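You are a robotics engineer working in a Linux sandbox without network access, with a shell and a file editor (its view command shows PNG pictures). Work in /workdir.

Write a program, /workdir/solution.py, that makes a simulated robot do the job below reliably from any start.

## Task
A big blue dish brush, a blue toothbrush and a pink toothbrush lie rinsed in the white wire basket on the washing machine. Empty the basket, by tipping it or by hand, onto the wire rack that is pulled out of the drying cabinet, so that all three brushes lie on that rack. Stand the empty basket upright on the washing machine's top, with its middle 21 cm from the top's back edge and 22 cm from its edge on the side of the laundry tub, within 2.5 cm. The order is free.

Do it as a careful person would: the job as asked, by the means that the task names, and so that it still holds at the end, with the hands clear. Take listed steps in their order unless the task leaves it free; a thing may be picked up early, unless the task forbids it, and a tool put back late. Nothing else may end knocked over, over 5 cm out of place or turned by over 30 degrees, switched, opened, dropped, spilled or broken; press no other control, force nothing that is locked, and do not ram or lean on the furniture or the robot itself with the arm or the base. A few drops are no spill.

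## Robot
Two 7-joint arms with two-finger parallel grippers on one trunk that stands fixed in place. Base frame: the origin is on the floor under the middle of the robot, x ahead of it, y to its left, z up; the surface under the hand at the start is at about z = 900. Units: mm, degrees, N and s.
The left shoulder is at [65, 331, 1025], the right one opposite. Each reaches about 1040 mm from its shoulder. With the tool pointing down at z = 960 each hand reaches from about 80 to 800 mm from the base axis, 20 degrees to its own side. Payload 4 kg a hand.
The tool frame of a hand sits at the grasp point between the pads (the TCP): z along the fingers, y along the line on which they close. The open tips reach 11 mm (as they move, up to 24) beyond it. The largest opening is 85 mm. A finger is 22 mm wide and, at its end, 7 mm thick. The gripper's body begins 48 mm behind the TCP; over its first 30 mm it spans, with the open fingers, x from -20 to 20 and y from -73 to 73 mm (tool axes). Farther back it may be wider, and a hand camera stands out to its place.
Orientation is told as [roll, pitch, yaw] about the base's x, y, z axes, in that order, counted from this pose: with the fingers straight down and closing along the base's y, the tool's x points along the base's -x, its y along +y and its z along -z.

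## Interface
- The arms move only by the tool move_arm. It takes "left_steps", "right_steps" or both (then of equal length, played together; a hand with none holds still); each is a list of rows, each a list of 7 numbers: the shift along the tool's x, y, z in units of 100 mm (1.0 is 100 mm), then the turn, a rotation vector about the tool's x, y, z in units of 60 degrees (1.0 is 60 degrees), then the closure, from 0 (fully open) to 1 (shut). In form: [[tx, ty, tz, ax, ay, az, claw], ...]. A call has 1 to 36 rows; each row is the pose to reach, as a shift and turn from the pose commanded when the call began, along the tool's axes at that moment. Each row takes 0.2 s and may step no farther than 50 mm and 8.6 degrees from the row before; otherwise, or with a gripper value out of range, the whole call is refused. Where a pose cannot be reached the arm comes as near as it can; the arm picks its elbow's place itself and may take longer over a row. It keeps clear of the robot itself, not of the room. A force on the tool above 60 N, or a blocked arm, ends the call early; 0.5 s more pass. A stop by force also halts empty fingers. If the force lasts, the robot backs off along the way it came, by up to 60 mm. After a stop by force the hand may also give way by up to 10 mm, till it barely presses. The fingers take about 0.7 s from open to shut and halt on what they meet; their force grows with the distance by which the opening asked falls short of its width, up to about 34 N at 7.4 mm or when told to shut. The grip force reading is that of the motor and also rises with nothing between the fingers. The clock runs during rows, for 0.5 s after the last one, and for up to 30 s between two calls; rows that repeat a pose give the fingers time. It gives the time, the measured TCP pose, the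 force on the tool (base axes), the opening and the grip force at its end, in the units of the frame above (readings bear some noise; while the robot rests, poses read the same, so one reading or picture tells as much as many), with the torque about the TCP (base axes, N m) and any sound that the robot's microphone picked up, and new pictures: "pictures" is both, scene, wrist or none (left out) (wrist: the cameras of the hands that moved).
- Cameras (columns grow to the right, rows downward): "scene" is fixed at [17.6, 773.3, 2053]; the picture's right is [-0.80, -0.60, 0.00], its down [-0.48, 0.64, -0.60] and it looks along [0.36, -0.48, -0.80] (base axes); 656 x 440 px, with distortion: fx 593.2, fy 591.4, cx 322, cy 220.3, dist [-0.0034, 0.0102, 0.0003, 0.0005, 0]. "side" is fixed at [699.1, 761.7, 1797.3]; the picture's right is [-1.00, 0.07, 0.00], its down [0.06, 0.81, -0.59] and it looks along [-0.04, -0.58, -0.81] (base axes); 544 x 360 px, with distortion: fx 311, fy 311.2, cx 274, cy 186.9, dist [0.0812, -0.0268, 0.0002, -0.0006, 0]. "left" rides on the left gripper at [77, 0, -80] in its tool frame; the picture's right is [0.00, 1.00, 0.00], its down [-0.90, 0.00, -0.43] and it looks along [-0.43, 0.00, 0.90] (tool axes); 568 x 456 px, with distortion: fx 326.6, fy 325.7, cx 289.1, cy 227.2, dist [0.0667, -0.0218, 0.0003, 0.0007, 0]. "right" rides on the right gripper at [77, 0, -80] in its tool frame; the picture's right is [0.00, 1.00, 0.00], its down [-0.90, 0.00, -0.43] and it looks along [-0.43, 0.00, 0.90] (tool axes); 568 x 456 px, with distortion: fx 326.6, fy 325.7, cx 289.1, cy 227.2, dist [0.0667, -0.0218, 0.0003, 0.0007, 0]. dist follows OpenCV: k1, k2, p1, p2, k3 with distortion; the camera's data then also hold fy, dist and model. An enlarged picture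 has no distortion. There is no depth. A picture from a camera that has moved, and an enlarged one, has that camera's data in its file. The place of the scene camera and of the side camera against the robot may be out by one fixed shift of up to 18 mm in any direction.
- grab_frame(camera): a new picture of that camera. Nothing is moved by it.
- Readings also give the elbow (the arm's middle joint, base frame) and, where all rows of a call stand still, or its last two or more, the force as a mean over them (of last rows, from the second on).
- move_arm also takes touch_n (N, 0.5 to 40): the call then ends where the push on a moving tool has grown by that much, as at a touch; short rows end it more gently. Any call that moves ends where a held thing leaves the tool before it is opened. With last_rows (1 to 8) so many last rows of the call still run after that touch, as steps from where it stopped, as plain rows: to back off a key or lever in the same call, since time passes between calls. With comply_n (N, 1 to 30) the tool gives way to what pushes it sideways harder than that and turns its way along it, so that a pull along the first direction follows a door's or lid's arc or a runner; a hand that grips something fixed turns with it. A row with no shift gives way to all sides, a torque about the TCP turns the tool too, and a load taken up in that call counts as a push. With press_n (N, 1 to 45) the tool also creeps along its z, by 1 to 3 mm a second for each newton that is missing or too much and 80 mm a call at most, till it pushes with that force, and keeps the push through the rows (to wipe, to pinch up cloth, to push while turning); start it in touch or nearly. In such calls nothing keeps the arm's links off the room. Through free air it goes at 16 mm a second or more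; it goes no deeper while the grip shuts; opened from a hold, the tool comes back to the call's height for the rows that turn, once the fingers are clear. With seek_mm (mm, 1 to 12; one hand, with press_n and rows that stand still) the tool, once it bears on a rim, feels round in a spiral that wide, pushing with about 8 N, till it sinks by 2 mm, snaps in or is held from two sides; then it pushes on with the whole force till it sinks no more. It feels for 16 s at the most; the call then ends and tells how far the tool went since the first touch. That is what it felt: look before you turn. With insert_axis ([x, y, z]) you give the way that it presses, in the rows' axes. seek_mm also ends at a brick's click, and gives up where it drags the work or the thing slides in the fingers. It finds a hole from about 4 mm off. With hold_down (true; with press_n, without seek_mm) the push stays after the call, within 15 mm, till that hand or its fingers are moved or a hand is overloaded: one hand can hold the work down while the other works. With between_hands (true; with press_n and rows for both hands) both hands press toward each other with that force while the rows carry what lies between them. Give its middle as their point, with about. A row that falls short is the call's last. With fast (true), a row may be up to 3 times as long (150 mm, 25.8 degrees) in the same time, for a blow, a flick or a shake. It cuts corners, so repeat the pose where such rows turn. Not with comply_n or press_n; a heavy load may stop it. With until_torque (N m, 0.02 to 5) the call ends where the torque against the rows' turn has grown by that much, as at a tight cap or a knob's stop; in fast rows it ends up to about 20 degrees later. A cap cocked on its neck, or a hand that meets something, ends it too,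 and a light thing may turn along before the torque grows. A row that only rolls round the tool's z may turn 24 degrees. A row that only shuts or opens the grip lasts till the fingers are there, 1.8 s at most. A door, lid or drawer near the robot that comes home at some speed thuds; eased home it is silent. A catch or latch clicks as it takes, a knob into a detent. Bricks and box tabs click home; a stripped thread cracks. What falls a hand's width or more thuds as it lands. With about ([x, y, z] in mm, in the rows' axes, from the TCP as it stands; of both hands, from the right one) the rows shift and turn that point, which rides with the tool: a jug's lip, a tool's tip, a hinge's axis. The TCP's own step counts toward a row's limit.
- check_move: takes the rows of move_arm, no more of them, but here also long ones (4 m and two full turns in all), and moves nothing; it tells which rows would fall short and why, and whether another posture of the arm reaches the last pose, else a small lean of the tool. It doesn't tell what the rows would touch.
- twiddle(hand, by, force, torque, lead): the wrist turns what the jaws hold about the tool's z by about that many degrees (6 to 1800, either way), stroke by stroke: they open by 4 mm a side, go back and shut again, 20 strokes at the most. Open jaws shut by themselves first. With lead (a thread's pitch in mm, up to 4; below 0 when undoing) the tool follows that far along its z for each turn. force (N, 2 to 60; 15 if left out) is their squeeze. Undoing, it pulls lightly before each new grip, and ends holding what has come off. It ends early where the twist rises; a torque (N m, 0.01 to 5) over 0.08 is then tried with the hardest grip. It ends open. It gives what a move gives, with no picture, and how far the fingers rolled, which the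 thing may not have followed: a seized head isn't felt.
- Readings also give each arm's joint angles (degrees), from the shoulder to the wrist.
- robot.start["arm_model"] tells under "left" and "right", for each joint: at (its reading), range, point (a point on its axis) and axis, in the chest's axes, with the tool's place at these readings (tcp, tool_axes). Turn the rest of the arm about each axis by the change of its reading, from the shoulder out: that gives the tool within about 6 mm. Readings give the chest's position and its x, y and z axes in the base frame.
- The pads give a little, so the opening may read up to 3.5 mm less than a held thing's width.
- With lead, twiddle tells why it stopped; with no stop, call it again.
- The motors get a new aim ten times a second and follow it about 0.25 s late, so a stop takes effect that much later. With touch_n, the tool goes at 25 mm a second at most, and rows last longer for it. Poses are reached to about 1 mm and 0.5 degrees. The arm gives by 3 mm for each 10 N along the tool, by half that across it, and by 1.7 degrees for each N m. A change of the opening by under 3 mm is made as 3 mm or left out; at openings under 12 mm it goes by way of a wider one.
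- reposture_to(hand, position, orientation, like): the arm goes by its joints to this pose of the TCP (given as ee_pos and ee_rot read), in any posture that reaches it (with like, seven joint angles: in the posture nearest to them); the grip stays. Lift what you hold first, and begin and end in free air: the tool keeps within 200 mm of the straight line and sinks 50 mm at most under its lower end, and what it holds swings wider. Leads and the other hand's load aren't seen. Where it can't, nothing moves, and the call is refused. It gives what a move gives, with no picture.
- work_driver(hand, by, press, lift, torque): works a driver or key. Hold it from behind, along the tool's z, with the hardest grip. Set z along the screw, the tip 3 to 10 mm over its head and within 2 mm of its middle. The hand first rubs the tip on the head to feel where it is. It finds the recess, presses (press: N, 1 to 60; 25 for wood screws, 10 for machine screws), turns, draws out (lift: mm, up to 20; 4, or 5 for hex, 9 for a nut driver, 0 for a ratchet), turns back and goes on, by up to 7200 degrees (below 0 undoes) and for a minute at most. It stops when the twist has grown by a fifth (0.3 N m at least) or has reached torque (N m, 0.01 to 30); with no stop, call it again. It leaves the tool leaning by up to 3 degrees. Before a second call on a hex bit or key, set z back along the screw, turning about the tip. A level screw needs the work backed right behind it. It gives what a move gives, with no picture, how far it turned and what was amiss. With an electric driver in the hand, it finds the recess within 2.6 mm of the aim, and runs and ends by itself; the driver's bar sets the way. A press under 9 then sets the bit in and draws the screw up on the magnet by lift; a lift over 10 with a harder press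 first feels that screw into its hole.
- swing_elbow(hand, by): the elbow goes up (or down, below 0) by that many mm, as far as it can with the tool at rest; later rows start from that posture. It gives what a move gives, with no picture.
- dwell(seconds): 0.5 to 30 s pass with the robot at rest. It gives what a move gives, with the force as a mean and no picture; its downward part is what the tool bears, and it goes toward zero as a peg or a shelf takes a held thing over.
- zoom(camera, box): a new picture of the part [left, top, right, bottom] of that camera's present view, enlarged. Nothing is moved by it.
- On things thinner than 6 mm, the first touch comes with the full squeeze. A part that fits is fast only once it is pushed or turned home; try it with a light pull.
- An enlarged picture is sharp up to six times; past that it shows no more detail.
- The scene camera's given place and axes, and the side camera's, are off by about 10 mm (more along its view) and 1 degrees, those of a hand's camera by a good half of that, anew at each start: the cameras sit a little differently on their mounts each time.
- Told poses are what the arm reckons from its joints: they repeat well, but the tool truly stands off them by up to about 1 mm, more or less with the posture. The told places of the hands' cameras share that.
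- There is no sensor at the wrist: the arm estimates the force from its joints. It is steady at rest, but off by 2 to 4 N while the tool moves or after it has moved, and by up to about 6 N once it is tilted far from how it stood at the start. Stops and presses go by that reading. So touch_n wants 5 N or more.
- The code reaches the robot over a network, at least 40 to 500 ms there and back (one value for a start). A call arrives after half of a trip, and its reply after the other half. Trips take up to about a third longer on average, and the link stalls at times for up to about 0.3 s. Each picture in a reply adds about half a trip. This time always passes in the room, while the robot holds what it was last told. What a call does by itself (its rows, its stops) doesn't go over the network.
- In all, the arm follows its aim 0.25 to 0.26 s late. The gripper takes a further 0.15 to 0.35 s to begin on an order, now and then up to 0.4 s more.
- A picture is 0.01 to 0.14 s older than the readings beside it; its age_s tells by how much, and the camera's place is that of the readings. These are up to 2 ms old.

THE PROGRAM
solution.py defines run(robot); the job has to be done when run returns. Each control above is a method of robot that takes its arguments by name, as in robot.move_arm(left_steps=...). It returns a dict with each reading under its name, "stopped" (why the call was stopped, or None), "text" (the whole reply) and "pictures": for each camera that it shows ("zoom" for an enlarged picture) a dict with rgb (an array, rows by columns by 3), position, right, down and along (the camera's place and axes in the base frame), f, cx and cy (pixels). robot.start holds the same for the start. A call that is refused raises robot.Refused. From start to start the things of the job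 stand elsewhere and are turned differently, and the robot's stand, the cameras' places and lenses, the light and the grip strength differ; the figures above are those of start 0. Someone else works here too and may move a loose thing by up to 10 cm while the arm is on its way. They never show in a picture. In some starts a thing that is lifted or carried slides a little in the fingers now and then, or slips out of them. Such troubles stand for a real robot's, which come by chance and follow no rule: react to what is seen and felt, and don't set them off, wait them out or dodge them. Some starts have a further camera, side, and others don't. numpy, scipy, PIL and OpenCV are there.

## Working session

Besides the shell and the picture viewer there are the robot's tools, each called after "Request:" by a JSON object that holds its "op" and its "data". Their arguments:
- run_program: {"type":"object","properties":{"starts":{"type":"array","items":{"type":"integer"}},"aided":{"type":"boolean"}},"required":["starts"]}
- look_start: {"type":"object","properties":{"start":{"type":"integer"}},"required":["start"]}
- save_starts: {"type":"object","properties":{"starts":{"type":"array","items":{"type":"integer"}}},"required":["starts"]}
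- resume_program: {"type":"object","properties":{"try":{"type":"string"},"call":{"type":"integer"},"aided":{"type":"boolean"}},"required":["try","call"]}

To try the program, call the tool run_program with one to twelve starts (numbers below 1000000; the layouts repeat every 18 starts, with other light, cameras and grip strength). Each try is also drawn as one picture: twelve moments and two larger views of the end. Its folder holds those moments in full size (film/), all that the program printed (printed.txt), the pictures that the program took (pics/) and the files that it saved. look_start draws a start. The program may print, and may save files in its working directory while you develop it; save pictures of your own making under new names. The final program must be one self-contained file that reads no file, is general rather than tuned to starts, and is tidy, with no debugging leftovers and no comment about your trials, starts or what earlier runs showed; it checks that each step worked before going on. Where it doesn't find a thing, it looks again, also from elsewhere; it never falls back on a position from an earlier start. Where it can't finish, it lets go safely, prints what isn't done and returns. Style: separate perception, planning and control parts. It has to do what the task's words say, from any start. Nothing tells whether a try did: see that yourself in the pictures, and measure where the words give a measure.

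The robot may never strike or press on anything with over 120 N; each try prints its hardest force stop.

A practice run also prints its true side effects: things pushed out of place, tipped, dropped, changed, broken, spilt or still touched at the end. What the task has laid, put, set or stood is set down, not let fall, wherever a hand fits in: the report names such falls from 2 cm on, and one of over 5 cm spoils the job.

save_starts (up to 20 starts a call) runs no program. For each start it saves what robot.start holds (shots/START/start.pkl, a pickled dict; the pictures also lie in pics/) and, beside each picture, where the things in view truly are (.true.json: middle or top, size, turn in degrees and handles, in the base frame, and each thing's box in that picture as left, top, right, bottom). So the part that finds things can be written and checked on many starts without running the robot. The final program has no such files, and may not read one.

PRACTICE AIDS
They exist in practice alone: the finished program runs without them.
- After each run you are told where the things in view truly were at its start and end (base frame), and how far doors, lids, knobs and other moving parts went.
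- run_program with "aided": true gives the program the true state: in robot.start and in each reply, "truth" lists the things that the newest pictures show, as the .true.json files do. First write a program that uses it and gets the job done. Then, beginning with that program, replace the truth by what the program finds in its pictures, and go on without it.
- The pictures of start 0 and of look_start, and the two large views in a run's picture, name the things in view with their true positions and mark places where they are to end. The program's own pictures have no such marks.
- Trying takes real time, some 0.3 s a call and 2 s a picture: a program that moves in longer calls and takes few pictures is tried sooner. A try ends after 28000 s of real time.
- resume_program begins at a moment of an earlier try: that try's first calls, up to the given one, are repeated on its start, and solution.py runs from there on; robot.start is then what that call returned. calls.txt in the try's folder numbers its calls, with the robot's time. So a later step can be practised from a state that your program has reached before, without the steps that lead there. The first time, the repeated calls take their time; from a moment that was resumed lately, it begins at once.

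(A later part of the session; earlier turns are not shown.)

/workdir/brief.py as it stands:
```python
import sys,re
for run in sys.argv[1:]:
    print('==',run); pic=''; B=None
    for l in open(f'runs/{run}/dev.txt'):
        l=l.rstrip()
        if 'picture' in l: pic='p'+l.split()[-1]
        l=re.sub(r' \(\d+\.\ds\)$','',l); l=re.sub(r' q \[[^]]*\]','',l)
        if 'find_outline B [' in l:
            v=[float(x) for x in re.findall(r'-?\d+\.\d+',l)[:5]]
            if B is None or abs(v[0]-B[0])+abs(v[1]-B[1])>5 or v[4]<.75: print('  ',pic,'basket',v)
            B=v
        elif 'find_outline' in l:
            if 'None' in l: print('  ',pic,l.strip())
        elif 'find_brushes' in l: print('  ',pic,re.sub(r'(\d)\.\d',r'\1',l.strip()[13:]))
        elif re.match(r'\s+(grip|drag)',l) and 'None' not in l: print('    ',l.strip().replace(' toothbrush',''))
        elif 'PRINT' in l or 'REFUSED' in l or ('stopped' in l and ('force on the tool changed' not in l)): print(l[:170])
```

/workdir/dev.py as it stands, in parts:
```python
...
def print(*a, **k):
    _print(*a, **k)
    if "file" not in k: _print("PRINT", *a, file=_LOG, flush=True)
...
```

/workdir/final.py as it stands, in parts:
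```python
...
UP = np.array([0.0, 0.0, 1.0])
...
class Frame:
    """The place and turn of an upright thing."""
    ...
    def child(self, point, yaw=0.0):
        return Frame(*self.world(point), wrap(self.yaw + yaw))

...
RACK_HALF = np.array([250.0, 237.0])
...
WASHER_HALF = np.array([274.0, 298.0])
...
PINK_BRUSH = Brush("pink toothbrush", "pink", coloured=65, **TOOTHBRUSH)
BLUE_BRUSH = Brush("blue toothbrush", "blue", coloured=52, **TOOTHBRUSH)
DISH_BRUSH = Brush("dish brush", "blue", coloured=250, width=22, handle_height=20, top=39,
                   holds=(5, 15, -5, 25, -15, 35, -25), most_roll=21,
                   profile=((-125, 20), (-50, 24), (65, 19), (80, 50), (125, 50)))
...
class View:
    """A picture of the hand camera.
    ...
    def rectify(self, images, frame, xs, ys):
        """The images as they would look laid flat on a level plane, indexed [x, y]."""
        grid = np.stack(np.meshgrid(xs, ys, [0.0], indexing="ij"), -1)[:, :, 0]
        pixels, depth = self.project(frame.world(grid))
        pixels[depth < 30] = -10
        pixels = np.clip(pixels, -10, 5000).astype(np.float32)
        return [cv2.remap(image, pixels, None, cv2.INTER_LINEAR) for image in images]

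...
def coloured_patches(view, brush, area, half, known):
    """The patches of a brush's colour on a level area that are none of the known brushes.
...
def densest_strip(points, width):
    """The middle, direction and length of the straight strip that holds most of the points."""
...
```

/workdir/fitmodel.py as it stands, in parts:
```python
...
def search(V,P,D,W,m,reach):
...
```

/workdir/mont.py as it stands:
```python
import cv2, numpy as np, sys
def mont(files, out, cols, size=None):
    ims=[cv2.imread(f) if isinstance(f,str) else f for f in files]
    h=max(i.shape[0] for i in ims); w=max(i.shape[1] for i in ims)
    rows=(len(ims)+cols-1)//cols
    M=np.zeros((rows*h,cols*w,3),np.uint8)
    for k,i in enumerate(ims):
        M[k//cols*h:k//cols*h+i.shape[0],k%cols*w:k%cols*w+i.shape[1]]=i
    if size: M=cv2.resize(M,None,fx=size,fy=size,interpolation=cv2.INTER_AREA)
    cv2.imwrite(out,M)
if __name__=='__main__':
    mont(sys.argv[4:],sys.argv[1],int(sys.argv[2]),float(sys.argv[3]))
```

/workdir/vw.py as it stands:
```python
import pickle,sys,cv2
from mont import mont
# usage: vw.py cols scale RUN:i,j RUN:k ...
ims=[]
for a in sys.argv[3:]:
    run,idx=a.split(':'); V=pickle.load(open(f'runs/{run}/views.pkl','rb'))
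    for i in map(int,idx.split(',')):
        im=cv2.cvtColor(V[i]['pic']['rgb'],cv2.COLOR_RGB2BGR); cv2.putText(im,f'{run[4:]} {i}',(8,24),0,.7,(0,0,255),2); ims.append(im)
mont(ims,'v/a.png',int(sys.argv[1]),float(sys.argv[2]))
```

Request:
{"op": "run_program", "data": {"starts": [36,37,38,39,40,41,42,43,44]}}

```text
start 36: the program ran to its end; ended at 226 s after 88 calls; force stops 0; side effects: none; picture: runs/026_start36/film.png
truly, at the start (base frame, mm): dish brush middle [727.0, 396.0, 876.0], turned 0.0 degrees; top of the middle drying rack top [470.0, -285.0, 900.0], turned -90.0 degrees; toothbrush middle [697.0, 331.0, 864.0], turned 0.0 degrees; toothbrush middle [767.0, 356.0, 864.0], turned 0.0 degrees; freezer basket middle [727.0, 361.0, 935.0], turned -90.0 degrees; washing machine top top [825.0, 300.0, 850.0], turned -90.0 degrees; middle drying rack middle [470.0, -285.0, 896.0], slid to 360.0 (shut 0.0, open 360.0); washing machine start button middle [544.0, 45.0, 760.0], slid to -0.0 (shut 0.0, open 2.0); washing machine power button middle [544.0, 150.0, 760.0], slid to -0.0 (shut 0.0, open 2.0)
truly, at the end (base frame, mm): dish brush middle [297.0, -216.0, 920.0], turned -89.0 degrees; top of the middle drying rack top [470.0, -285.0, 900.0], turned -90.0 degrees; toothbrush middle [367.0, -247.0, 908.0], turned -90.0 degrees; toothbrush middle [420.0, -247.0, 908.0], turned -91.0 degrees; freezer basket middle [889.0, 376.0, 935.0], turned -90.0 degrees; washing machine top top [825.0, 300.0, 850.0], turned -90.0 degrees; middle drying rack middle [470.0, -285.0, 896.0], slid to 360.0 (shut 0.0, open 360.0)
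truly, parts that move: middle drying rack slides from 0 (shut) to 360 (open) mm: 360 at the start, 360 to 360 on the way, 360 at the end; washing machine start button slides from 0 (shut) to 2 (open) mm: -0 at the start, -0 to -0 on the way, -0 at the end; washing machine power button slides from 0 (shut) to 2 (open) mm: -0 at the start, -0 to -0 on the way, -0 at the end; washing machine program dial turns from 0 (shut) to 315 (open) degrees: 0 at the start, 0 to 0 on the way, 0 at the end; drying cabinet door turns from 0 (shut) to 86 (open) degrees: 86 at the start, 86 to 86 on the way, 86 at the end; washing machine soap drawer slides from 0 (shut) to 200 (open) mm: 0 at the start, 0 to 0 on the way, 0 at the end; cold tap turns from 0 (shut) to 85 (open) degrees: 0 at the start, 0 to 0 on the way, 0 at the end
Done.

start 37: the program ran to its end; ended at 245 s after 90 calls; force stops 0; side effects: none; picture: runs/026_start37/film.png
truly, at the start (base frame, mm): dish brush middle [658.0, 289.0, 876.0], turned 0.0 degrees; top of the middle drying rack top [420.0, -285.0, 900.0], turned -90.0 degrees; toothbrush middle [628.0, 224.0, 864.0], turned 0.0 degrees; toothbrush middle [698.0, 249.0, 864.0], turned 0.0 degrees; freezer basket middle [658.0, 254.0, 935.0], turned -90.0 degrees; washing machine top top [775.0, 300.0, 850.0], turned -90.0 degrees; middle drying rack middle [420.0, -285.0, 896.0], slid to 360.0 (shut 0.0, open 360.0); washing machine start button middle [494.0, 45.0, 760.0], slid to -0.0 (shut 0.0, open 2.0); washing machine power button middle [494.0, 150.0, 760.0], slid to -0.0 (shut 0.0, open 2.0); washing machine program dial middle [486.0, 305.0, 776.0], turned to 0.0 degrees (shut 0.0, open 315.0)
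truly, at the end (base frame, mm): dish brush middle [252.0, -246.0, 920.0], turned -89.0 degrees; top of the middle drying rack top [420.0, -285.0, 900.0], turned -90.0 degrees; toothbrush middle [324.0, -248.0, 908.0], turned -90.0 degrees; toothbrush middle [385.0, -249.0, 908.0], turned -90.0 degrees; freezer basket middle [838.0, 374.0, 935.0], turned -90.0 degrees; washing machine top top [775.0, 300.0, 850.0], turned -90.0 degrees; middle drying rack middle [420.0, -285.0, 896.0], slid to 360.0 (shut 0.0, open 360.0)
truly, parts that move: middle drying rack slides from 0 (shut) to 360 (open) mm: 360 at the start, 360 to 360 on the way, 360 at the end; washing machine start button slides from 0 (shut) to 2 (open) mm: -0 at the start, -0 to -0 on the way, -0 at the end; washing machine power button slides from 0 (shut) to 2 (open) mm: -0 at the start, -0 to -0 on the way, -0 at the end; washing machine program dial turns from 0 (shut) to 315 (open) degrees: 0 at the start, 0 to 0 on the way, 0 at the end; drying cabinet door turns from 0 (shut) to 86 (open) degrees: 86 at the start, 86 to 86 on the way, 86 at the end; washing machine soap drawer slides from 0 (shut) to 200 (open) mm: 0 at the start, 0 to 0 on the way, 0 at the end
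Done.

start 38: the program ran to its end; ended at 260 s after 88 calls; force stops 0; side effects: none; picture: runs/026_start38/film.png
truly, at the start (base frame, mm): dish brush middle [673.0, 237.0, 876.0], turned 0.0 degrees; top of the middle drying rack top [420.0, -285.0, 900.0], turned -90.0 degrees; toothbrush middle [643.0, 172.0, 864.0], turned 0.0 degrees; toothbrush middle [713.0, 197.0, 864.0], turned 0.0 degrees; freezer basket middle [673.0, 202.0, 935.0], turned -90.0 degrees; washing machine top top [775.0, 300.0, 850.0], turned -90.0 degrees; middle drying rack middle [420.0, -285.0, 896.0], slid to 360.0 (shut 0.0, open 360.0); washing machine start button middle [494.0, 45.0, 760.0], slid to -0.0 (shut 0.0, open 2.0); washing machine power button middle [494.0, 150.0, 760.0], slid to -0.0 (shut 0.0, open 2.0); washing machine program dial middle [486.0, 305.0, 776.0], turned to 0.0 degrees (shut 0.0, open 315.0)
truly, at the end (base frame, mm): dish brush middle [254.0, -211.0, 920.0], turned -90.0 degrees; top of the middle drying rack top [420.0, -285.0, 900.0], turned -90.0 degrees; toothbrush middle [322.0, -247.0, 908.0], turned -89.0 degrees; toothbrush middle [381.0, -230.0, 908.0], turned -90.0 degrees; freezer basket middle [836.0, 378.0, 935.0], turned -90.0 degrees; washing machine top top [775.0, 300.0, 850.0], turned -90.0 degrees; middle drying rack middle [420.0, -285.0, 896.0], slid to 359.9 (shut 0.0, open 360.0)
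truly, parts that move: middle drying rack slides from 0 (shut) to 360 (open) mm: 360 at the start, 359.9 to 360 on the way, 359.9 at the end; washing machine start button slides from 0 (shut) to 2 (open) mm: -0 at the start, -0 to -0 on the way, -0 at the end; washing machine power button slides from 0 (shut) to 2 (open) mm: -0 at the start, -0 to -0 on the way, -0 at the end; washing machine program dial turns from 0 (shut) to 315 (open) degrees: 0 at the start, 0 to 0 on the way, 0 at the end; drying cabinet door turns from 0 (shut) to 86 (open) degrees: 86 at the start, 86 to 86 on the way, 86 at the end; washing machine soap drawer slides from 0 (shut) to 200 (open) mm: 0 at the start, 0 to 0 on the way, 0 at the end
Trying again: what the hand held has left the fingers.
Getting clear: the hand was stopped: stopped in row 2 (left hand): the held thing left the tool; the commanded pose is now the measured one.
Done.

start 39: the program ran to its end; ended at 255 s after 88 calls; force stops 0; side effects: none; picture: runs/026_start39/film.png
truly, at the start (base frame, mm): dish brush middle [688.0, 208.0, 876.0], turned 0.0 degrees; top of the middle drying rack top [420.0, -335.0, 900.0], turned -90.0 degrees; toothbrush middle [658.0, 143.0, 864.0], turned 0.0 degrees; toothbrush middle [728.0, 168.0, 864.0], turned 0.0 degrees; freezer basket middle [688.0, 173.0, 935.0], turned -90.0 degrees; washing machine top top [775.0, 250.0, 850.0], turned -90.0 degrees; middle drying rack middle [420.0, -335.0, 896.0], slid to 360.0 (shut 0.0, open 360.0); washing machine program dial middle [486.0, 255.0, 776.0], turned to 0.0 degrees (shut 0.0, open 315.0); washing machine start button middle [494.0, -5.0, 760.0], slid to -0.0 (shut 0.0, open 2.0); washing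 machine power button middle [494.0, 100.0, 760.0], slid to -0.0 (shut 0.0, open 2.0)
truly, at the end (base frame, mm): dish brush middle [255.0, -260.0, 920.0], turned -89.0 degrees; top of the middle drying rack top [420.0, -335.0, 900.0], turned -90.0 degrees; toothbrush middle [321.0, -296.0, 908.0], turned -89.0 degrees; toothbrush middle [365.0, -295.0, 908.0], turned -91.0 degrees; freezer basket middle [838.0, 327.0, 935.0], turned -90.0 degrees; washing machine top top [775.0, 250.0, 850.0], turned -90.0 degrees; middle drying rack middle [420.0, -335.0, 896.0], slid to 360.0 (shut 0.0, open 360.0)
truly, parts that move: middle drying rack slides from 0 (shut) to 360 (open) mm: 360 at the start, 360 to 360 on the way, 360 at the end; washing machine program dial turns from 0 (shut) to 315 (open) degrees: 0 at the start, 0 to 0 on the way, 0 at the end; washing machine start button slides from 0 (shut) to 2 (open) mm: -0 at the start, -0 to -0 on the way, -0 at the end; washing machine power button slides from 0 (shut) to 2 (open) mm: -0 at the start, -0 to -0 on the way, -0 at the end; drying cabinet door turns from 0 (shut) to 86 (open) degrees: 86 at the start, 86 to 86 on the way, 86 at the end; washing machine soap drawer slides from 0 (shut) to 200 (open) mm: 0 at the start, 0 to 0 on the way, 0 at the end
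Done.

start 40: the program ran to its end; ended at 223 s after 83 calls; force stops 0; side effects: none; picture: runs/026_start40/film.png
truly, at the start (base frame, mm): dish brush middle [715.0, 254.0, 876.0], turned 0.0 degrees; top of the middle drying rack top [420.0, -335.0, 900.0], turned -90.0 degrees; toothbrush middle [685.0, 189.0, 864.0], turned 0.0 degrees; toothbrush middle [755.0, 214.0, 864.0], turned 0.0 degrees; freezer basket middle [715.0, 219.0, 935.0], turned -90.0 degrees; washing machine top top [775.0, 250.0, 850.0], turned -90.0 degrees; middle drying rack middle [420.0, -335.0, 896.0], slid to 360.0 (shut 0.0, open 360.0); washing machine start button middle [494.0, -5.0, 760.0], slid to -0.0 (shut 0.0, open 2.0); washing machine program dial middle [486.0, 255.0, 776.0], turned to 0.0 degrees (shut 0.0, open 315.0); washing machine power button middle [494.0, 100.0, 760.0], slid to -0.0 (shut 0.0, open 2.0)
truly, at the end (base frame, mm): dish brush middle [228.0, -254.0, 920.0], turned -103.0 degrees; top of the middle drying rack top [420.0, -335.0, 900.0], turned -90.0 degrees; toothbrush middle [321.0, -296.0, 908.0], turned -90.0 degrees; toothbrush middle [369.0, -285.0, 908.0], turned -90.0 degrees; freezer basket middle [836.0, 327.0, 935.0], turned -90.0 degrees; washing machine top top [775.0, 250.0, 850.0], turned -90.0 degrees; middle drying rack middle [420.0, -335.0, 896.0], slid to 359.9 (shut 0.0, open 360.0)
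truly, parts that move: middle drying rack slides from 0 (shut) to 360 (open) mm: 360 at the start, 359.9 to 360 on the way, 359.9 at the end; washing machine start button slides from 0 (shut) to 2 (open) mm: -0 at the start, -0 to -0 on the way, -0 at the end; washing machine program dial turns from 0 (shut) to 315 (open) degrees: 0 at the start, 0 to 0 on the way, 0 at the end; washing machine power button slides from 0 (shut) to 2 (open) mm: -0 at the start, -0 to -0 on the way, -0 at the end; drying cabinet door turns from 0 (shut) to 86 (open) degrees: 86 at the start, 86 to 86 on the way, 86 at the end; washing machine soap drawer slides from 0 (shut) to 200 (open) mm: 0 at the start, 0 to 0 on the way, 0 at the end; top drying rack slides from 0 (shut) to 360 (open) mm: 0 at the start, 0 to 0 on the way, 0 at the end
Trying again: what the hand held has left the fingers.
Done.

start 41: the program ran to its end; ended at 232 s after 87 calls; force stops 0; side effects: none; picture: runs/026_start41/film.png
truly, at the start (base frame, mm): dish brush middle [718.0, 203.0, 876.0], turned 0.0 degrees; top of the middle drying rack top [470.0, -285.0, 900.0], turned -90.0 degrees; toothbrush middle [688.0, 138.0, 864.0], turned 0.0 degrees; toothbrush middle [758.0, 163.0, 864.0], turned 0.0 degrees; freezer basket middle [718.0, 168.0, 935.0], turned -90.0 degrees; washing machine top top [825.0, 300.0, 850.0], turned -90.0 degrees; middle drying rack middle [470.0, -285.0, 896.0], slid to 360.0 (shut 0.0, open 360.0); washing machine start button middle [544.0, 45.0, 760.0], slid to -0.0 (shut 0.0, open 2.0); washing machine power button middle [544.0, 150.0, 760.0], slid to -0.0 (shut 0.0, open 2.0)
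truly, at the end (base frame, mm): dish brush middle [304.0, -210.0, 920.0], turned -89.0 degrees; top of the middle drying rack top [470.0, -285.0, 900.0], turned -90.0 degrees; toothbrush middle [375.0, -240.0, 908.0], turned -89.0 degrees; toothbrush middle [430.0, -244.0, 908.0], turned -90.0 degrees; freezer basket middle [885.0, 379.0, 935.0], turned -90.0 degrees; washing machine top top [825.0, 300.0, 850.0], turned -90.0 degrees; middle drying rack middle [470.0, -285.0, 896.0], slid to 360.0 (shut 0.0, open 360.0)
truly, parts that move: middle drying rack slides from 0 (shut) to 360 (open) mm: 360 at the start, 360 to 360 on the way, 360 at the end; washing machine start button slides from 0 (shut) to 2 (open) mm: -0 at the start, -0 to -0 on the way, -0 at the end; washing machine power button slides from 0 (shut) to 2 (open) mm: -0 at the start, -0 to -0 on the way, -0 at the end; washing machine program dial turns from 0 (shut) to 315 (open) degrees: 0 at the start, 0 to 0 on the way, 0 at the end; drying cabinet door turns from 0 (shut) to 86 (open) degrees: 86 at the start, 86 to 86 on the way, 86 at the end; washing machine soap drawer slides from 0 (shut) to 200 (open) mm: 0 at the start, 0 to 0 on the way, 0 at the end
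Done.

start 42: the program ran to its end; ended at 279 s after 112 calls; force stops 0; side effects: none; picture: runs/026_start42/film.png
truly, at the start (base frame, mm): dish brush middle [713.0, 388.0, 876.0], turned 0.0 degrees; top of the middle drying rack top [420.0, -285.0, 900.0], turned -90.0 degrees; toothbrush middle [683.0, 323.0, 864.0], turned 0.0 degrees; toothbrush middle [753.0, 348.0, 864.0], turned 0.0 degrees; freezer basket middle [713.0, 353.0, 935.0], turned -90.0 degrees; washing machine top top [775.0, 300.0, 850.0], turned -90.0 degrees; middle drying rack middle [420.0, -285.0, 896.0], slid to 360.0 (shut 0.0, open 360.0); washing machine start button middle [494.0, 45.0, 760.0], slid to -0.0 (shut 0.0, open 2.0); washing machine power button middle [494.0, 150.0, 760.0], slid to -0.0 (shut 0.0, open 2.0); washing machine program dial middle [486.0, 305.0, 776.0], turned to 0.0 degrees (shut 0.0, open 315.0)
truly, at the end (base frame, mm): dish brush middle [253.0, -207.0, 920.0], turned -89.0 degrees; top of the middle drying rack top [420.0, -285.0, 900.0], turned -90.0 degrees; toothbrush middle [318.0, -232.0, 908.0], turned -91.0 degrees; toothbrush middle [369.0, -252.0, 908.0], turned -89.0 degrees; freezer basket middle [837.0, 374.0, 935.0], turned -89.0 degrees; washing machine top top [775.0, 300.0, 850.0], turned -90.0 degrees; middle drying rack middle [420.0, -285.0, 896.0], slid to 360.0 (shut 0.0, open 360.0)
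truly, parts that move: middle drying rack slides from 0 (shut) to 360 (open) mm: 360 at the start, 360 to 360 on the way, 360 at the end; washing machine start button slides from 0 (shut) to 2 (open) mm: -0 at the start, -0 to -0 on the way, -0 at the end; washing machine power button slides from 0 (shut) to 2 (open) mm: -0 at the start, -0 to -0 on the way, -0 at the end; washing machine program dial turns from 0 (shut) to 315 (open) degrees: 0 at the start, 0 to 0 on the way, 0 at the end; drying cabinet door turns from 0 (shut) to 86 (open) degrees: 86 at the start, 86 to 86 on the way, 86 at the end; washing machine soap drawer slides from 0 (shut) to 200 (open) mm: 0 at the start, 0 to 0 on the way, 0 at the end; washing machine drum turns from 0 (shut) to 120 (open) degrees: 0 at the start, 0 to 0 on the way, 0 at the end; cold tap turns from 0 (shut) to 85 (open) degrees: 0 at the start, 0 to 0 on the way, 0 at the end
Trying again: what the hand held has left the fingers.
Trying again: what the hand held has left the fingers.
Trying again: what the hand held has left the fingers.
Done.

start 43: the program ran to its end; ended at 261 s after 102 calls; force stops 0; side effects: none; picture: runs/026_start43/film.png
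truly, at the start (base frame, mm): dish brush middle [762.0, 422.0, 876.0], turned 0.0 degrees; top of the middle drying rack top [420.0, -235.0, 900.0], turned -90.0 degrees; toothbrush middle [732.0, 357.0, 864.0], turned 0.0 degrees; toothbrush middle [802.0, 382.0, 864.0], turned 0.0 degrees; freezer basket middle [762.0, 387.0, 935.0], turned -90.0 degrees; washing machine top top [775.0, 350.0, 850.0], turned -90.0 degrees; middle drying rack middle [420.0, -235.0, 896.0], slid to 360.0 (shut 0.0, open 360.0); washing machine program dial middle [486.0, 355.0, 776.0], turned to 0.0 degrees (shut 0.0, open 315.0); washing machine start button middle [494.0, 95.0, 760.0], slid to -0.0 (shut 0.0, open 2.0); washing machine power button middle [494.0, 200.0, 760.0], slid to -0.0 (shut 0.0, open 2.0); washing machine soap drawer middle [577.0, 535.0, 770.0], slid to 0.0 (shut 0.0, open 200.0)
truly, at the end (base frame, mm): dish brush middle [254.0, -162.0, 920.0], turned -89.0 degrees; top of the middle drying rack top [420.0, -235.0, 900.0], turned -90.0 degrees; toothbrush middle [320.0, -198.0, 908.0], turned -90.0 degrees; toothbrush middle [375.0, -199.0, 908.0], turned -90.0 degrees; freezer basket middle [836.0, 425.0, 935.0], turned -90.0 degrees; washing machine top top [775.0, 350.0, 850.0], turned -90.0 degrees; middle drying rack middle [420.0, -235.0, 896.0], slid to 359.9 (shut 0.0, open 360.0)
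truly, parts that move: middle drying rack slides from 0 (shut) to 360 (open) mm: 360 at the start, 359.9 to 360 on the way, 359.9 at the end; washing machine program dial turns from 0 (shut) to 315 (open) degrees: 0 at the start, 0 to 0 on the way, 0 at the end; washing machine start button slides from 0 (shut) to 2 (open) mm: -0 at the start, -0 to -0 on the way, -0 at the end; washing machine power button slides from 0 (shut) to 2 (open) mm: -0 at the start, -0 to -0 on the way, -0 at the end; washing machine soap drawer slides from 0 (shut) to 200 (open) mm: 0 at the start, 0 to 0 on the way, 0 at the end; drying cabinet door turns from 0 (shut) to 86 (open) degrees: 86 at the start, 86 to 86 on the way, 86 at the end; washing machine drum turns from 0 (shut) to 120 (open) degrees: 0 at the start, 0 to 0 on the way, 0 at the end; top drying rack slides from 0 (shut) to 360 (open) mm: 0 at the start, 0 to 0 on the way, 0 at the end
Trying again: what the hand held has left the fingers.
Done.

start 44: the program ran to its end; ended at 287 s after 112 calls; force stops 0; side effects: none; picture: runs/026_start44/film.png
truly, at the start (base frame, mm): dish brush middle [761.0, 309.0, 876.0], turned 0.0 degrees; top of the middle drying rack top [420.0, -235.0, 900.0], turned -90.0 degrees; toothbrush middle [731.0, 244.0, 864.0], turned 0.0 degrees; toothbrush middle [801.0, 269.0, 864.0], turned 0.0 degrees; freezer basket middle [761.0, 274.0, 935.0], turned -90.0 degrees; washing machine top top [775.0, 350.0, 850.0], turned -90.0 degrees; middle drying rack middle [420.0, -235.0, 896.0], slid to 360.0 (shut 0.0, open 360.0); washing machine program dial middle [486.0, 355.0, 776.0], turned to 0.0 degrees (shut 0.0, open 315.0); washing machine power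 button middle [494.0, 200.0, 760.0], slid to -0.0 (shut 0.0, open 2.0); washing machine start button middle [494.0, 95.0, 760.0], slid to -0.0 (shut 0.0, open 2.0)
truly, at the end (base frame, mm): dish brush middle [250.0, -166.0, 920.0], turned -89.0 degrees; top of the middle drying rack top [420.0, -235.0, 900.0], turned -90.0 degrees; toothbrush middle [317.0, -198.0, 908.0], turned -90.0 degrees; toothbrush middle [370.0, -196.0, 908.0], turned -91.0 degrees; freezer basket middle [835.0, 427.0, 935.0], turned -90.0 degrees; washing machine top top [775.0, 350.0, 850.0], turned -90.0 degrees; middle drying rack middle [420.0, -235.0, 896.0], slid to 360.0 (shut 0.0, open 360.0)
truly, parts that move: middle drying rack slides from 0 (shut) to 360 (open) mm: 360 at the start, 360 to 360 on the way, 360 at the end; washing machine program dial turns from 0 (shut) to 315 (open) degrees: 0 at the start, 0 to 0 on the way, 0 at the end; washing machine power button slides from 0 (shut) to 2 (open) mm: -0 at the start, -0 to -0 on the way, -0 at the end; washing machine start button slides from 0 (shut) to 2 (open) mm: -0 at the start, -0 to -0 on the way, -0 at the end; drying cabinet door turns from 0 (shut) to 86 (open) degrees: 86 at the start, 86 to 86 on the way, 86 at the end; washing machine soap drawer slides from 0 (shut) to 200 (open) mm: 0 at the start, 0 to 0 on the way, 0 at the end; top drying rack slides from 0 (shut) to 360 (open) mm: 0 at the start, 0 to 0 on the way, 0 at the end
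Trying again: the fingers shut to 0 mm at the blue toothbrush.
Done.
```

```bash
cd /workdir; for s in 38 40 42 43; do echo == $s; grep -B2 -A2 "has left the fingers" runs/026_start$s/dev.txt | sed 's/ q \[[^]]*\]//' | cut -c1-190; done; python3 brief.py 026_start37 026_start42 026_start44
```

```text
== 38
63 move 9  t 193.0 [380.1, -226.5, 959.2] [0.1, -0.4, 89.7] w 14.1 F [0.7, -0.3, -1.2] 
64 move 1 T t 194.8 [381.4, -226.7, 933.2] [-0.3, 0.0, 89.8] w 0.0 F [0.7, 0.7, 2.0] stopped in row 1 (left hand): the held thing left the tool; 
PRINT Trying again: what the hand held has left the fingers.
65 move 2  t 196.2 [381.0, -226.6, 1001.7] [-0.7, 0.5, 89.8] w 0.0 F [-0.3, 0.4, 1.2] stopped in row 2 (left hand): the held thing left the tool; 
PRINT Getting clear: the hand was stopped: stopped in row 2 (left hand): the held thing left the tool; the commanded pose is now the measured one.
== 40
24 move 36  t 78.2 [248.5, -365.9, 1053.7] [-5.6, 34.8, 90.4] w 18.7 F [-0.6, -0.3, -0.1] 
25 move 9  t 80.7 [248.3, -271.8, 961.1] [-6.2, 0.3, 89.7] w 0.0 F [0.7, -1.1, 1.5] stopped in row 9 (left hand): the held thing left the tool; 
PRINT Trying again: what the hand held has left the fingers.
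26 move 2  t 81.8 [248.4, -271.6, 1009.2] [-6.2, 0.3, 89.7] w 0.0 F [1.9, -0.3, 0.5] 
27 move 22  t 88.0 [655.8, 219.0, 1151.6] [-0.2, 25.0, -180.0] w 85.0 F [0.3, -0.7, -0.7] 
== 42
43 move 36  t 122.2 [322.4, -293.4, 1042.4] [2.9, 31.0, 90.1] w 15.2 F [-1.4, 0.5, -0.1] 
44 move 8  t 124.0 [322.3, -231.9, 982.5] [3.0, 8.9, 90.6] w 0.0 F [-3.3, 0.1, -3.5] stopped in row 6 (left hand): the held thing left the tool; 
PRINT Trying again: what the hand held has left the fingers.
45 move 1  t 124.8 [321.9, -231.5, 1010.2] [3.0, 8.9, 90.6] w 0.0 F [-1.3, 0.5, 0.7] 
46 move 23  t 131.7 [653.2, 350.7, 1150.6] [-0.1, 24.9, -180.0] w 85.1 F [-2.6, -0.3, -0.2] 
--
    laying_pose [369.6, -228.2, 923.8] z[0.0, 0.0, -1.0] (0.1s)
59 move 36  t 159.0 [729.6, 343.7, 1080.1] [0.1, 11.3, -177.9] w 0.0 F [-0.8, -1.5, -1.2] stopped in row 6 (left hand): the held thing left the tool; 
PRINT Trying again: what the hand held has left the fingers.
60 move 1  t 160.0 [729.5, 344.0, 1110.0] [-0.1, 14.4, -177.9] w 0.0 F [-1.5, -3.2, -0.3] 
61 move 4  t 163.0 [652.5, 349.3, 1150.8] [0.2, 25.1, -179.5] w 85.1 F [-1.7, -2.3, -1.4] 
--
    laying_pose [369.6, -228.2, 923.8] z[0.0, 0.0, -1.0] (0.1s)
73 move 36  t 190.3 [643.2, 324.9, 1213.8] [0.1, 13.2, 179.8] w 0.0 F [-1.3, 0.0, -1.6] stopped in row 11 (left hand): the held thing left the tool;
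PRINT Trying again: what the hand held has left the fingers.
74 move 1  t 191.2 [643.0, 324.9, 1213.6] [0.1, 13.6, 179.8] w 0.0 F [-1.6, 0.9, -1.0] 
75 move 3  t 193.9 [651.3, 349.2, 1150.7] [0.0, 24.9, -179.8] w 85.1 F [-1.3, -1.4, 0.1] 
== 43
    laying_pose [376.2, -173.6, 926.7] z[0.0, -0.17, -0.98] (0.1s)
62 move 36  t 166.1 [778.3, 382.0, 994.0] [-0.2, 13.9, -177.1] w 0.0 F [-1.8, 2.1, 0.4] stopped in row 4 (left hand): the held thing left the tool; 
PRINT Trying again: what the hand held has left the fingers.
63 move 3  t 167.4 [778.5, 382.0, 1109.3] [-0.4, 23.4, -177.2] w 0.0 F [0.7, 2.0, -1.0] 
64 move 4  t 168.8 [701.5, 388.8, 1149.6] [0.2, 25.2, -179.8] w 85.0 F [-2.3, -0.4, 0.7] 
== 026_start37
   p4 basket [659.8, 252.8, 852.3, 0.1, 0.86]
   p5 dish [659, 286, 856] 0 | pink [597, 222, 856] 0 | blue [668, 247, 856] 0
     grip dish brush [664.8, 285.8, 881.0] z[-0.0, 0.1, -0.99] face 0 merit 8.3
   p8 dish [252, -247, 901] -90
   p9 pink [597, 223, 856] 0 | blue [669, 248, 856] 1
     grip pink [587.9, 224.5, 880.4] z[0.0, -0.05, -1.0] face 0 merit 7.4
   p12 dish [251, -247, 901] -90
   p13 dish [251, -248, 901] -92 | pink [328, -221, 901] -91
   p14 blue [667, 243, 856] 2
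     grip blue [677.4, 243.5, 879.4] z[0.0, 0.0, -1.0] face 2 merit 9.8
   p17 dish [252, -247, 901] -90 | pink [329, -220, 901] -93 | blue [386, -219, 901] -94
   p22 basket [839.9, 373.7, 851.2, 0.6, 0.94]
   p23 dish [252, -247, 901] -90 | pink [328, -219, 901] -92 | blue [385, -219, 901] -90
PRINT Done.
== 026_start42
   p4 basket [711.6, 350.6, 853.3, 0.4, 0.86]
   p5 dish [712, 384, 856] 0 | pink [651, 320, 856] 1 | blue [720, 344, 856] 1
     grip dish brush [717.2, 383.9, 881.0] z[-0.0, 0.1, -0.99] face 1 merit 8.3
   p8 dish [247, -209, 900] -89
   p9 pink [651, 320, 856] 0 | blue [722, 345, 856] 1
     grip pink [641.1, 321.6, 880.4] z[0.0, -0.05, -1.0] face 1 merit 7.4
44 move 8  t 124.0 [322.3, -231.9, 982.5] [3.0, 8.9, 90.6] w 0.0 F [-3.3, 0.1, -3.5] stopped in row 6 (left hand): the held thing left the tool;
PRINT Trying again: what the hand held has left the fingers.
   p12 blue [720, 342, 856] 2
     grip blue [730.0, 342.8, 879.4] z[0.0, 0.0, -1.0] face 2 merit 9.8
59 move 36  t 159.0 [729.6, 343.7, 1080.1] [0.1, 11.3, -177.9] w 0.0 F [-0.8, -1.5, -1.2] stopped in row 6 (left hand): the held thing left the tool;
PRINT Trying again: what the hand held has left the fingers.
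   p15 blue [649, 336, 856] 1
     grip blue [659.6, 336.9, 879.4] z[0.0, 0.0, -1.0] face 2 merit 9.8
73 move 36  t 190.3 [643.2, 324.9, 1213.8] [0.1, 13.2, 179.8] w 0.0 F [-1.3, 0.0, -1.6] stopped in row 11 (left hand): the held thing left the tool;
PRINT Trying again: what the hand held has left the fingers.
   p18 blue [598, 328, 856] 9
     grip blue [608.2, 330.2, 879.4] z[0.0, 0.0, -1.0] face 9 merit 9.7
   p21 dish [249, -209, 900] -89 | pink [317, -203, 900] -91 | blue [367, -221, 900] -88
   p26 basket [836.1, 372.8, 850.7, 0.8, 0.93]
   p27 dish [249, -209, 900] -89 | pink [317, -202, 900] -90 | blue [367, -222, 900] -89
PRINT Done.
== 026_start44
   p4 basket [759.0, 275.1, 851.3, 0.1, 0.86]
   p5 dish [758, 309, 856] 0 | pink [696, 244, 856] 1 | blue [768, 269, 856] 1
     grip dish brush [762.9, 308.4, 881.9] z[0.09, 0.1, -0.99] face -0 merit 7.3
   p8 dish [245, -163, 900] -90
   p9 pink [697, 245, 856] 1 | blue [767, 270, 856] 0
     grip pink [687.0, 246.5, 880.4] z[0.0, -0.05, -1.0] face 1 merit 7.4
   p12 dish [246, -164, 900] -90 | pink [316, -164, 900] -89
   p13 blue [766, 266, 856] 1
     grip blue [774.8, 266.4, 880.2] z[0.09, 0.0, -1.0] face 2 merit 8.8
PRINT Trying again: the fingers shut to 0 mm at the blue toothbrush.
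   p16 basket [757.6, 290.9, 850.8, 1.0, 0.93]
   p16 blue [725, 232, 856] 8
     drag blue [761.5, 227.1, 880.6] z[0.06, -0.4, -0.91] way [-5.4, 38.6, 0.2] z[0.03, -0.25, -0.97]
   p19 blue [720, 268, 856] 12
     grip blue [730.4, 270.2, 879.3] z[0.0, 0.0, -1.0] face 12 merit 9.7
   p22 dish [246, -163, 900] -89 | pink [316, -164, 900] -89 | blue [368, -163, 900] -91
   p27 basket [832.7, 428.6, 850.4, -0.0, 0.96]
   p28 dish [246, -163, 900] -89 | pink [316, -163, 900] -89 | blue [368, -164, 900] -91
PRINT Done.
```

```bash
cd /workdir; grep -A8 -m1 "laying_pose" runs/026_start37/dev.txt | sed 's/ q \[[^]]*\]//' | cut -c1-150; grep -B3 -m1 "laying_pose" runs/026_start37/dev.txt | sed 's/ q \[[^]]*\]//' | cut -c1-150; python3 vw.py 3 0.8 026_start37:8,12,13
```

```text
    laying_pose [248.3, -223.4, 926.1] z[0.1, 0.0, -0.99] (0.1s)
24 move 36  t 80.7 [246.1, -316.1, 1054.4] [-6.2, 35.0, 89.7] w 23.1 F [-2.0, -0.2, 0.6] 
25 move 9  t 83.3 [247.4, -223.9, 960.8] [-6.1, 0.0, 90.2] w 23.1 F [-0.4, -0.8, 0.0] 
26 move 1 T t 85.1 [248.9, -223.0, 934.1] [-5.6, 0.0, 90.2] w 23.1 F [-1.4, 0.2, 1.3] 
27 move 14 T t 88.4 [248.2, -224.2, 925.9] [-6.2, 0.1, 89.7] w 23.1 F [-1.8, -1.1, 0.5] stopped in row 13 (left hand): the force on the tool changed
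28 move 1  t 89.7 [249.3, -223.1, 925.9] [-6.2, 0.1, 89.8] w 37.1 F [-1.8, -1.5, -1.3] 
29 move 8  t 92.1 [310.3, -158.2, 1160.2] [-0.1, 25.0, 89.9] w 85.0 F [-3.1, 0.5, 0.7] 
30 picture 8
    find_brushes dish [252.2, -247.0, 901.1] -90.6 (0.8s)
21 move 14 T t 70.0 [665.1, 291.6, 881.4] [-6.2, 0.1, -179.6] w 35.3 F [-0.4, 1.7, 1.5] stopped in row 12 (left hand): the force on the tool changed
22 move 1  t 70.9 [665.1, 291.5, 881.4] [-6.1, 0.1, -179.6] w 35.3 F [-0.4, 1.7, 2.5] 
23 move 1  t 72.4 [665.5, 290.8, 881.8] [-6.1, 0.1, -179.6] w 23.1 F [-2.1, -1.3, 2.4] 
    laying_pose [248.3, -223.4, 926.1] z[0.1, 0.0, -0.99] (0.1s)
```

View /workdir/v/a.png

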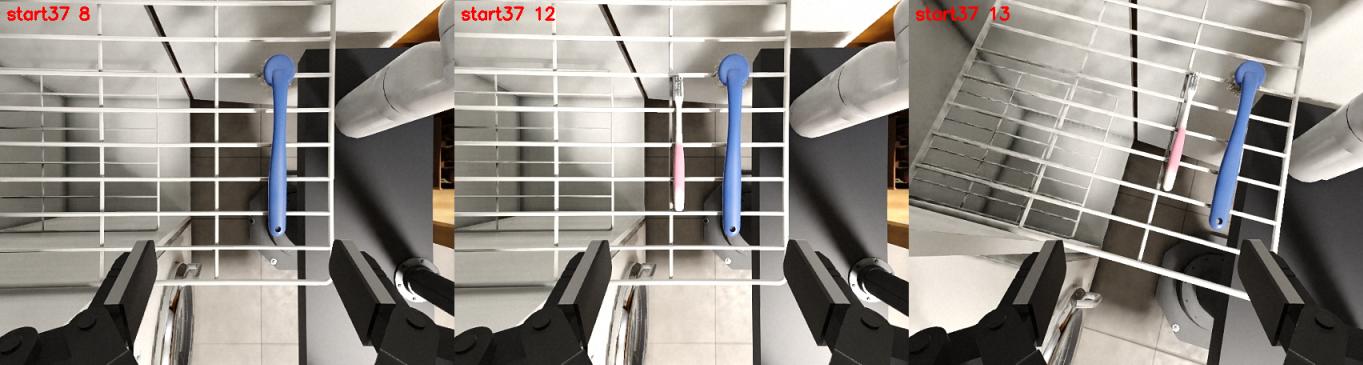

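```bash
cd /workdir; cat > t19.py <<'E'
import pickle,re,glob,os,sys
exec(open('final.py').read())
# every overview sighting (or miss): colour statistics at the known place
S=[]
for f in sorted(glob.glob('runs/0*/dev.txt')):
    run=os.path.dirname(f)
    if not re.search(r'/(017|024|02[6-9]|03\d)_',run) or run.endswith('017_start35'): continue
    L=open(f).read().splitlines(); V=pickle.load(open(run+'/views.pkl','rb')); off=None; seen=[]
    for l in L:
        if 'find_outline R [' in l: off=np.array(eval(re.findall(r'\[[^]]*\]',l)[1]))
        if 'picture' in l: k=int(l.split()[-1])
        if 'find_brushes' in l:
            seen.append((k,{n:Frame(*eval(a),float(y)) for n,a,y in re.findall(r'(dish|pink|blue) (\[[^]]*\]) (-?[\d.]+)',l)}))
    if run.endswith('026_start37'): seen=[(k,d|{'pink':dict(seen)[13]['pink']} if k==12 else d) for k,d in seen]
    for k,d in seen:
        view=View(V[k]['pic'],V[k]['width'],off)
        for n,fr in d.items():
            b={'dish':DISH_BRUSH,'pink':PINK_BRUSH,'blue':BLUE_BRUSH}[n]
            bal=cv2.GaussianBlur(view.rgb*(view.white.mean()/view.white),(0,0),.8)+8
            c=view.rectify([bal],fr.child(UP*b.handle_height),np.arange(-18.,19),np.arange(-4.,5))[0].reshape(-1,3)
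            p=[q for q in coloured_patches(view,b,fr,np.array([150,30]) if n=='dish' else np.array([50,14]),[]) ]
            ar=len(p[0])/(b.coloured*b.width) if p else 0; ln=densest_strip(p[0],b.width)[2]/b.coloured if p else 0
            r,g,bl=np.median(c,0); S.append((n,f'{run[5:]}:{k}',fr.z>880,ar,ln,r/g,bl/g,r/bl,bl/r,r,bl))
pickle.dump(S,open('v/col.pkl','wb'))
for n in ('pink','blue','dish'):
    for rack in (False,True):
        T=[s for s in S if s[0]==n and s[2]==rack]; A=np.array([s[3:] for s in T])
        print(n,'rack' if rack else 'basket',len(T),'\n  min',A.min(0).round(2),'\n  med',np.median(A,0).round(2),'\n  max',A.max(0).round(2),'\n  ',[(s[1],round(s[3],2),round(float(s[5]),2)) for s in sorted(T,key=lambda s:s[3])[:4]])
E
python3 t19.py
```

```text
pink basket 60 
  min [  0.66   0.94   1.29   1.09   1.18   0.81 178.84 145.44] 
  med [  0.95   0.99   1.33   1.11   1.2    0.84 211.26 177.72] 
  max [  1.11   1.03   1.37   1.14   1.23   0.85 256.12 212.49] 
   [('017_start34:19', 0.66, 1.31), ('024_start46:19', 0.81, 1.35), ('017_start31:9', 0.83, 1.31), ('017_start25:18', 0.84, 1.33)]
pink rack 70 
  min [  0.32   0.86   1.25   1.1    1.14   0.84 191.23 164.09] 
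  med [  0.94   0.93   1.28   1.11   1.16   0.86 222.45 192.29] 
  max [  1.32   0.99   1.32   1.13   1.19   0.88 254.4  222.27] 
   [('026_start37:12', 0.32, 1.26), ('026_start37:17', 0.44, 1.31), ('026_start37:13', 0.57, 1.31), ('026_start37:23', 0.58, 1.3)]
blue basket 84 
  min [  0.83   0.92   0.59   1.61   0.32   2.47  42.13 132.38] 
  med [  0.94   0.98   0.63   1.7    0.37   2.72  60.36 167.71] 
  max [  1.23   1.08   0.67   1.89   0.41   3.14  80.82 202.67] 
   [('017_start34:9', 0.83, 0.65), ('017_start31:5', 0.86, 0.66), ('024_start45:16', 0.87, 0.66), ('024_start45:5', 0.87, 0.67)]
blue rack 51 
  min [  0.87   0.95   0.6    1.57   0.35   2.33  55.56 151.05] 
  med [  0.96   1.     0.63   1.65   0.39   2.59  65.95 174.71] 
  max [  1.11   1.14   0.67   1.72   0.43   2.82  83.04 207.06] 
   [('017_start31:25', 0.87, 0.67), ('026_start41:16', 0.88, 0.63), ('026_start41:22', 0.88, 0.63), ('024_start45:25', 0.89, 0.66)]
dish basket 32 
  min [  0.96   0.94   0.71   1.39   0.43   1.7   66.88 151.97] 
  med [  0.98   0.96   0.75   1.54   0.48   2.06  82.88 168.11] 
  max [  1.02   0.97   0.84   1.65   0.59   2.32 117.57 207.24] 
   [('026_start36:5', 0.96, 0.75), ('024_start53:8', 0.96, 0.81), ('024_start53:5', 0.96, 0.75), ('024_start45:5', 0.97, 0.77)]
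dish rack 90 
  min [  0.7    0.8    0.63   1.39   0.36   1.75  57.   153.1 ] 
  med [  1.05   0.96   0.76   1.45   0.53   1.9  102.76 196.13] 
  max [  1.14   1.01   0.8    1.75   0.57   2.78 130.89 240.79] 
   [('017_start25:21', 0.7, 0.64), ('017_start25:14', 0.7, 0.65), ('017_start25:23', 0.7, 0.64), ('017_start25:26', 0.73, 0.63)]
```

```bash
cd /workdir; cat > t20.py <<'E'
import pickle,re,glob,os,sys
from multiprocessing import Pool
exec(open('final.py').read())
cv2.setNumThreads(1)
def mask_fn(rg,bg,rb):
    old=View.__dict__.get('_old') or View.colour_mask
    def f(self,colour):
        if colour=='blue': return ORIG(self,colour)
        red,green,blue=cv2.split(cv2.GaussianBlur(self.rgb*(self.white.mean()/self.white),(0,0),.8)+8)
        return ((red>rg*green)&(blue>bg*green)&(red>rb*blue)&(red>60)).astype(np.float32)
    return f
ORIG=View.colour_mask
SETS=[(1.22,1.03,1.06),(1.18,1.03,1.05),(1.15,1.03,1.04),(1.15,1.02,1.04)]
def one(f):
    run=os.path.dirname(f); out=[]
    L=open(f).read().splitlines(); V=pickle.load(open(run+'/views.pkl','rb')); off=None
    for l in L:
        if 'find_outline R [' in l: a=re.findall(r'\[[^]]*\]',l); off=np.array(eval(a[1])); R=Frame(*eval(a[0]),0)
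        if 'find_outline W [' in l: W=Frame(*eval(re.findall(r'\[[^]]*\]',l)[0]),0)
        if 'picture' in l: k=int(l.split()[-1])
        if 'find_brushes' in l:
            view=View(V[k]['pic'],V[k]['width'],off); rack=view.told_at[1]<W.y-300
            area,half=(R,RACK_HALF+130) if rack else (W.child(UP*6),WASHER_HALF+130); row=[]
            for s in SETS:
                View.colour_mask=mask_fn(*s)
                P=[p for p in coloured_patches(view,PINK_BRUSH,area,half,[]) if len(p)>100]
                row.append([(len(p)/975,*densest_strip(p,15)) for p in P[:3]])
            out.append((f'{run[5:]}:{k}','pink' in l,rack,row))
    return out
fs=[f for f in sorted(glob.glob('runs/0*/dev.txt')) if re.search(r'/(017|024|026)_',f) and '017_start35' not in f]
with Pool(os.cpu_count()) as p: res=sum(p.map(one,fs),[])
print(len(res))
for i,s in enumerate(SETS):
    good=[(r[3][i][0][0],r[3][i][0][3]/65,r[0]) for r in res if r[1] and r[3][i]]
    A=np.array([g[:2] for g in good]); extra=[(r[0],round(p[0],2),round(p[3]/65,2)) for r in res for p in r[3][i][int(r[1]):]]
    print(s,len(good),'area',np.percentile(A[:,0],[0,5,50,100]).round(2),'len',np.percentile(A[:,1],[0,50,100]).round(2),'other patches',len(extra),sorted(extra,key=lambda e:-e[1])[:6])
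E
nproc; time python3 t20.py
```

```text
2
187
(1.22, 1.03, 1.06) 129 area [0.43 0.8  0.93 1.08] len [0.88 0.97 1.03] other patches 1 [('026_start37:12', 0.14, np.float64(0.45))]
(1.18, 1.03, 1.05) 129 area [0.61 0.89 1.   1.14] len [0.94 1.   1.05] other patches 1 [('026_start37:12', 0.38, np.float64(0.92))]
(1.15, 1.03, 1.04) 129 area [0.86 0.93 1.04 1.17] len [0.94 1.03 1.07] other patches 1 [('026_start37:12', 0.5, np.float64(0.93))]
(1.15, 1.02, 1.04) 129 area [0.9  0.96 1.07 1.18] len [0.95 1.03 1.08] other patches 1 [('026_start37:12', 0.54, np.float64(0.92))]
real	1m34.547s
user	2m30.470s
sys	0m23.213s
```

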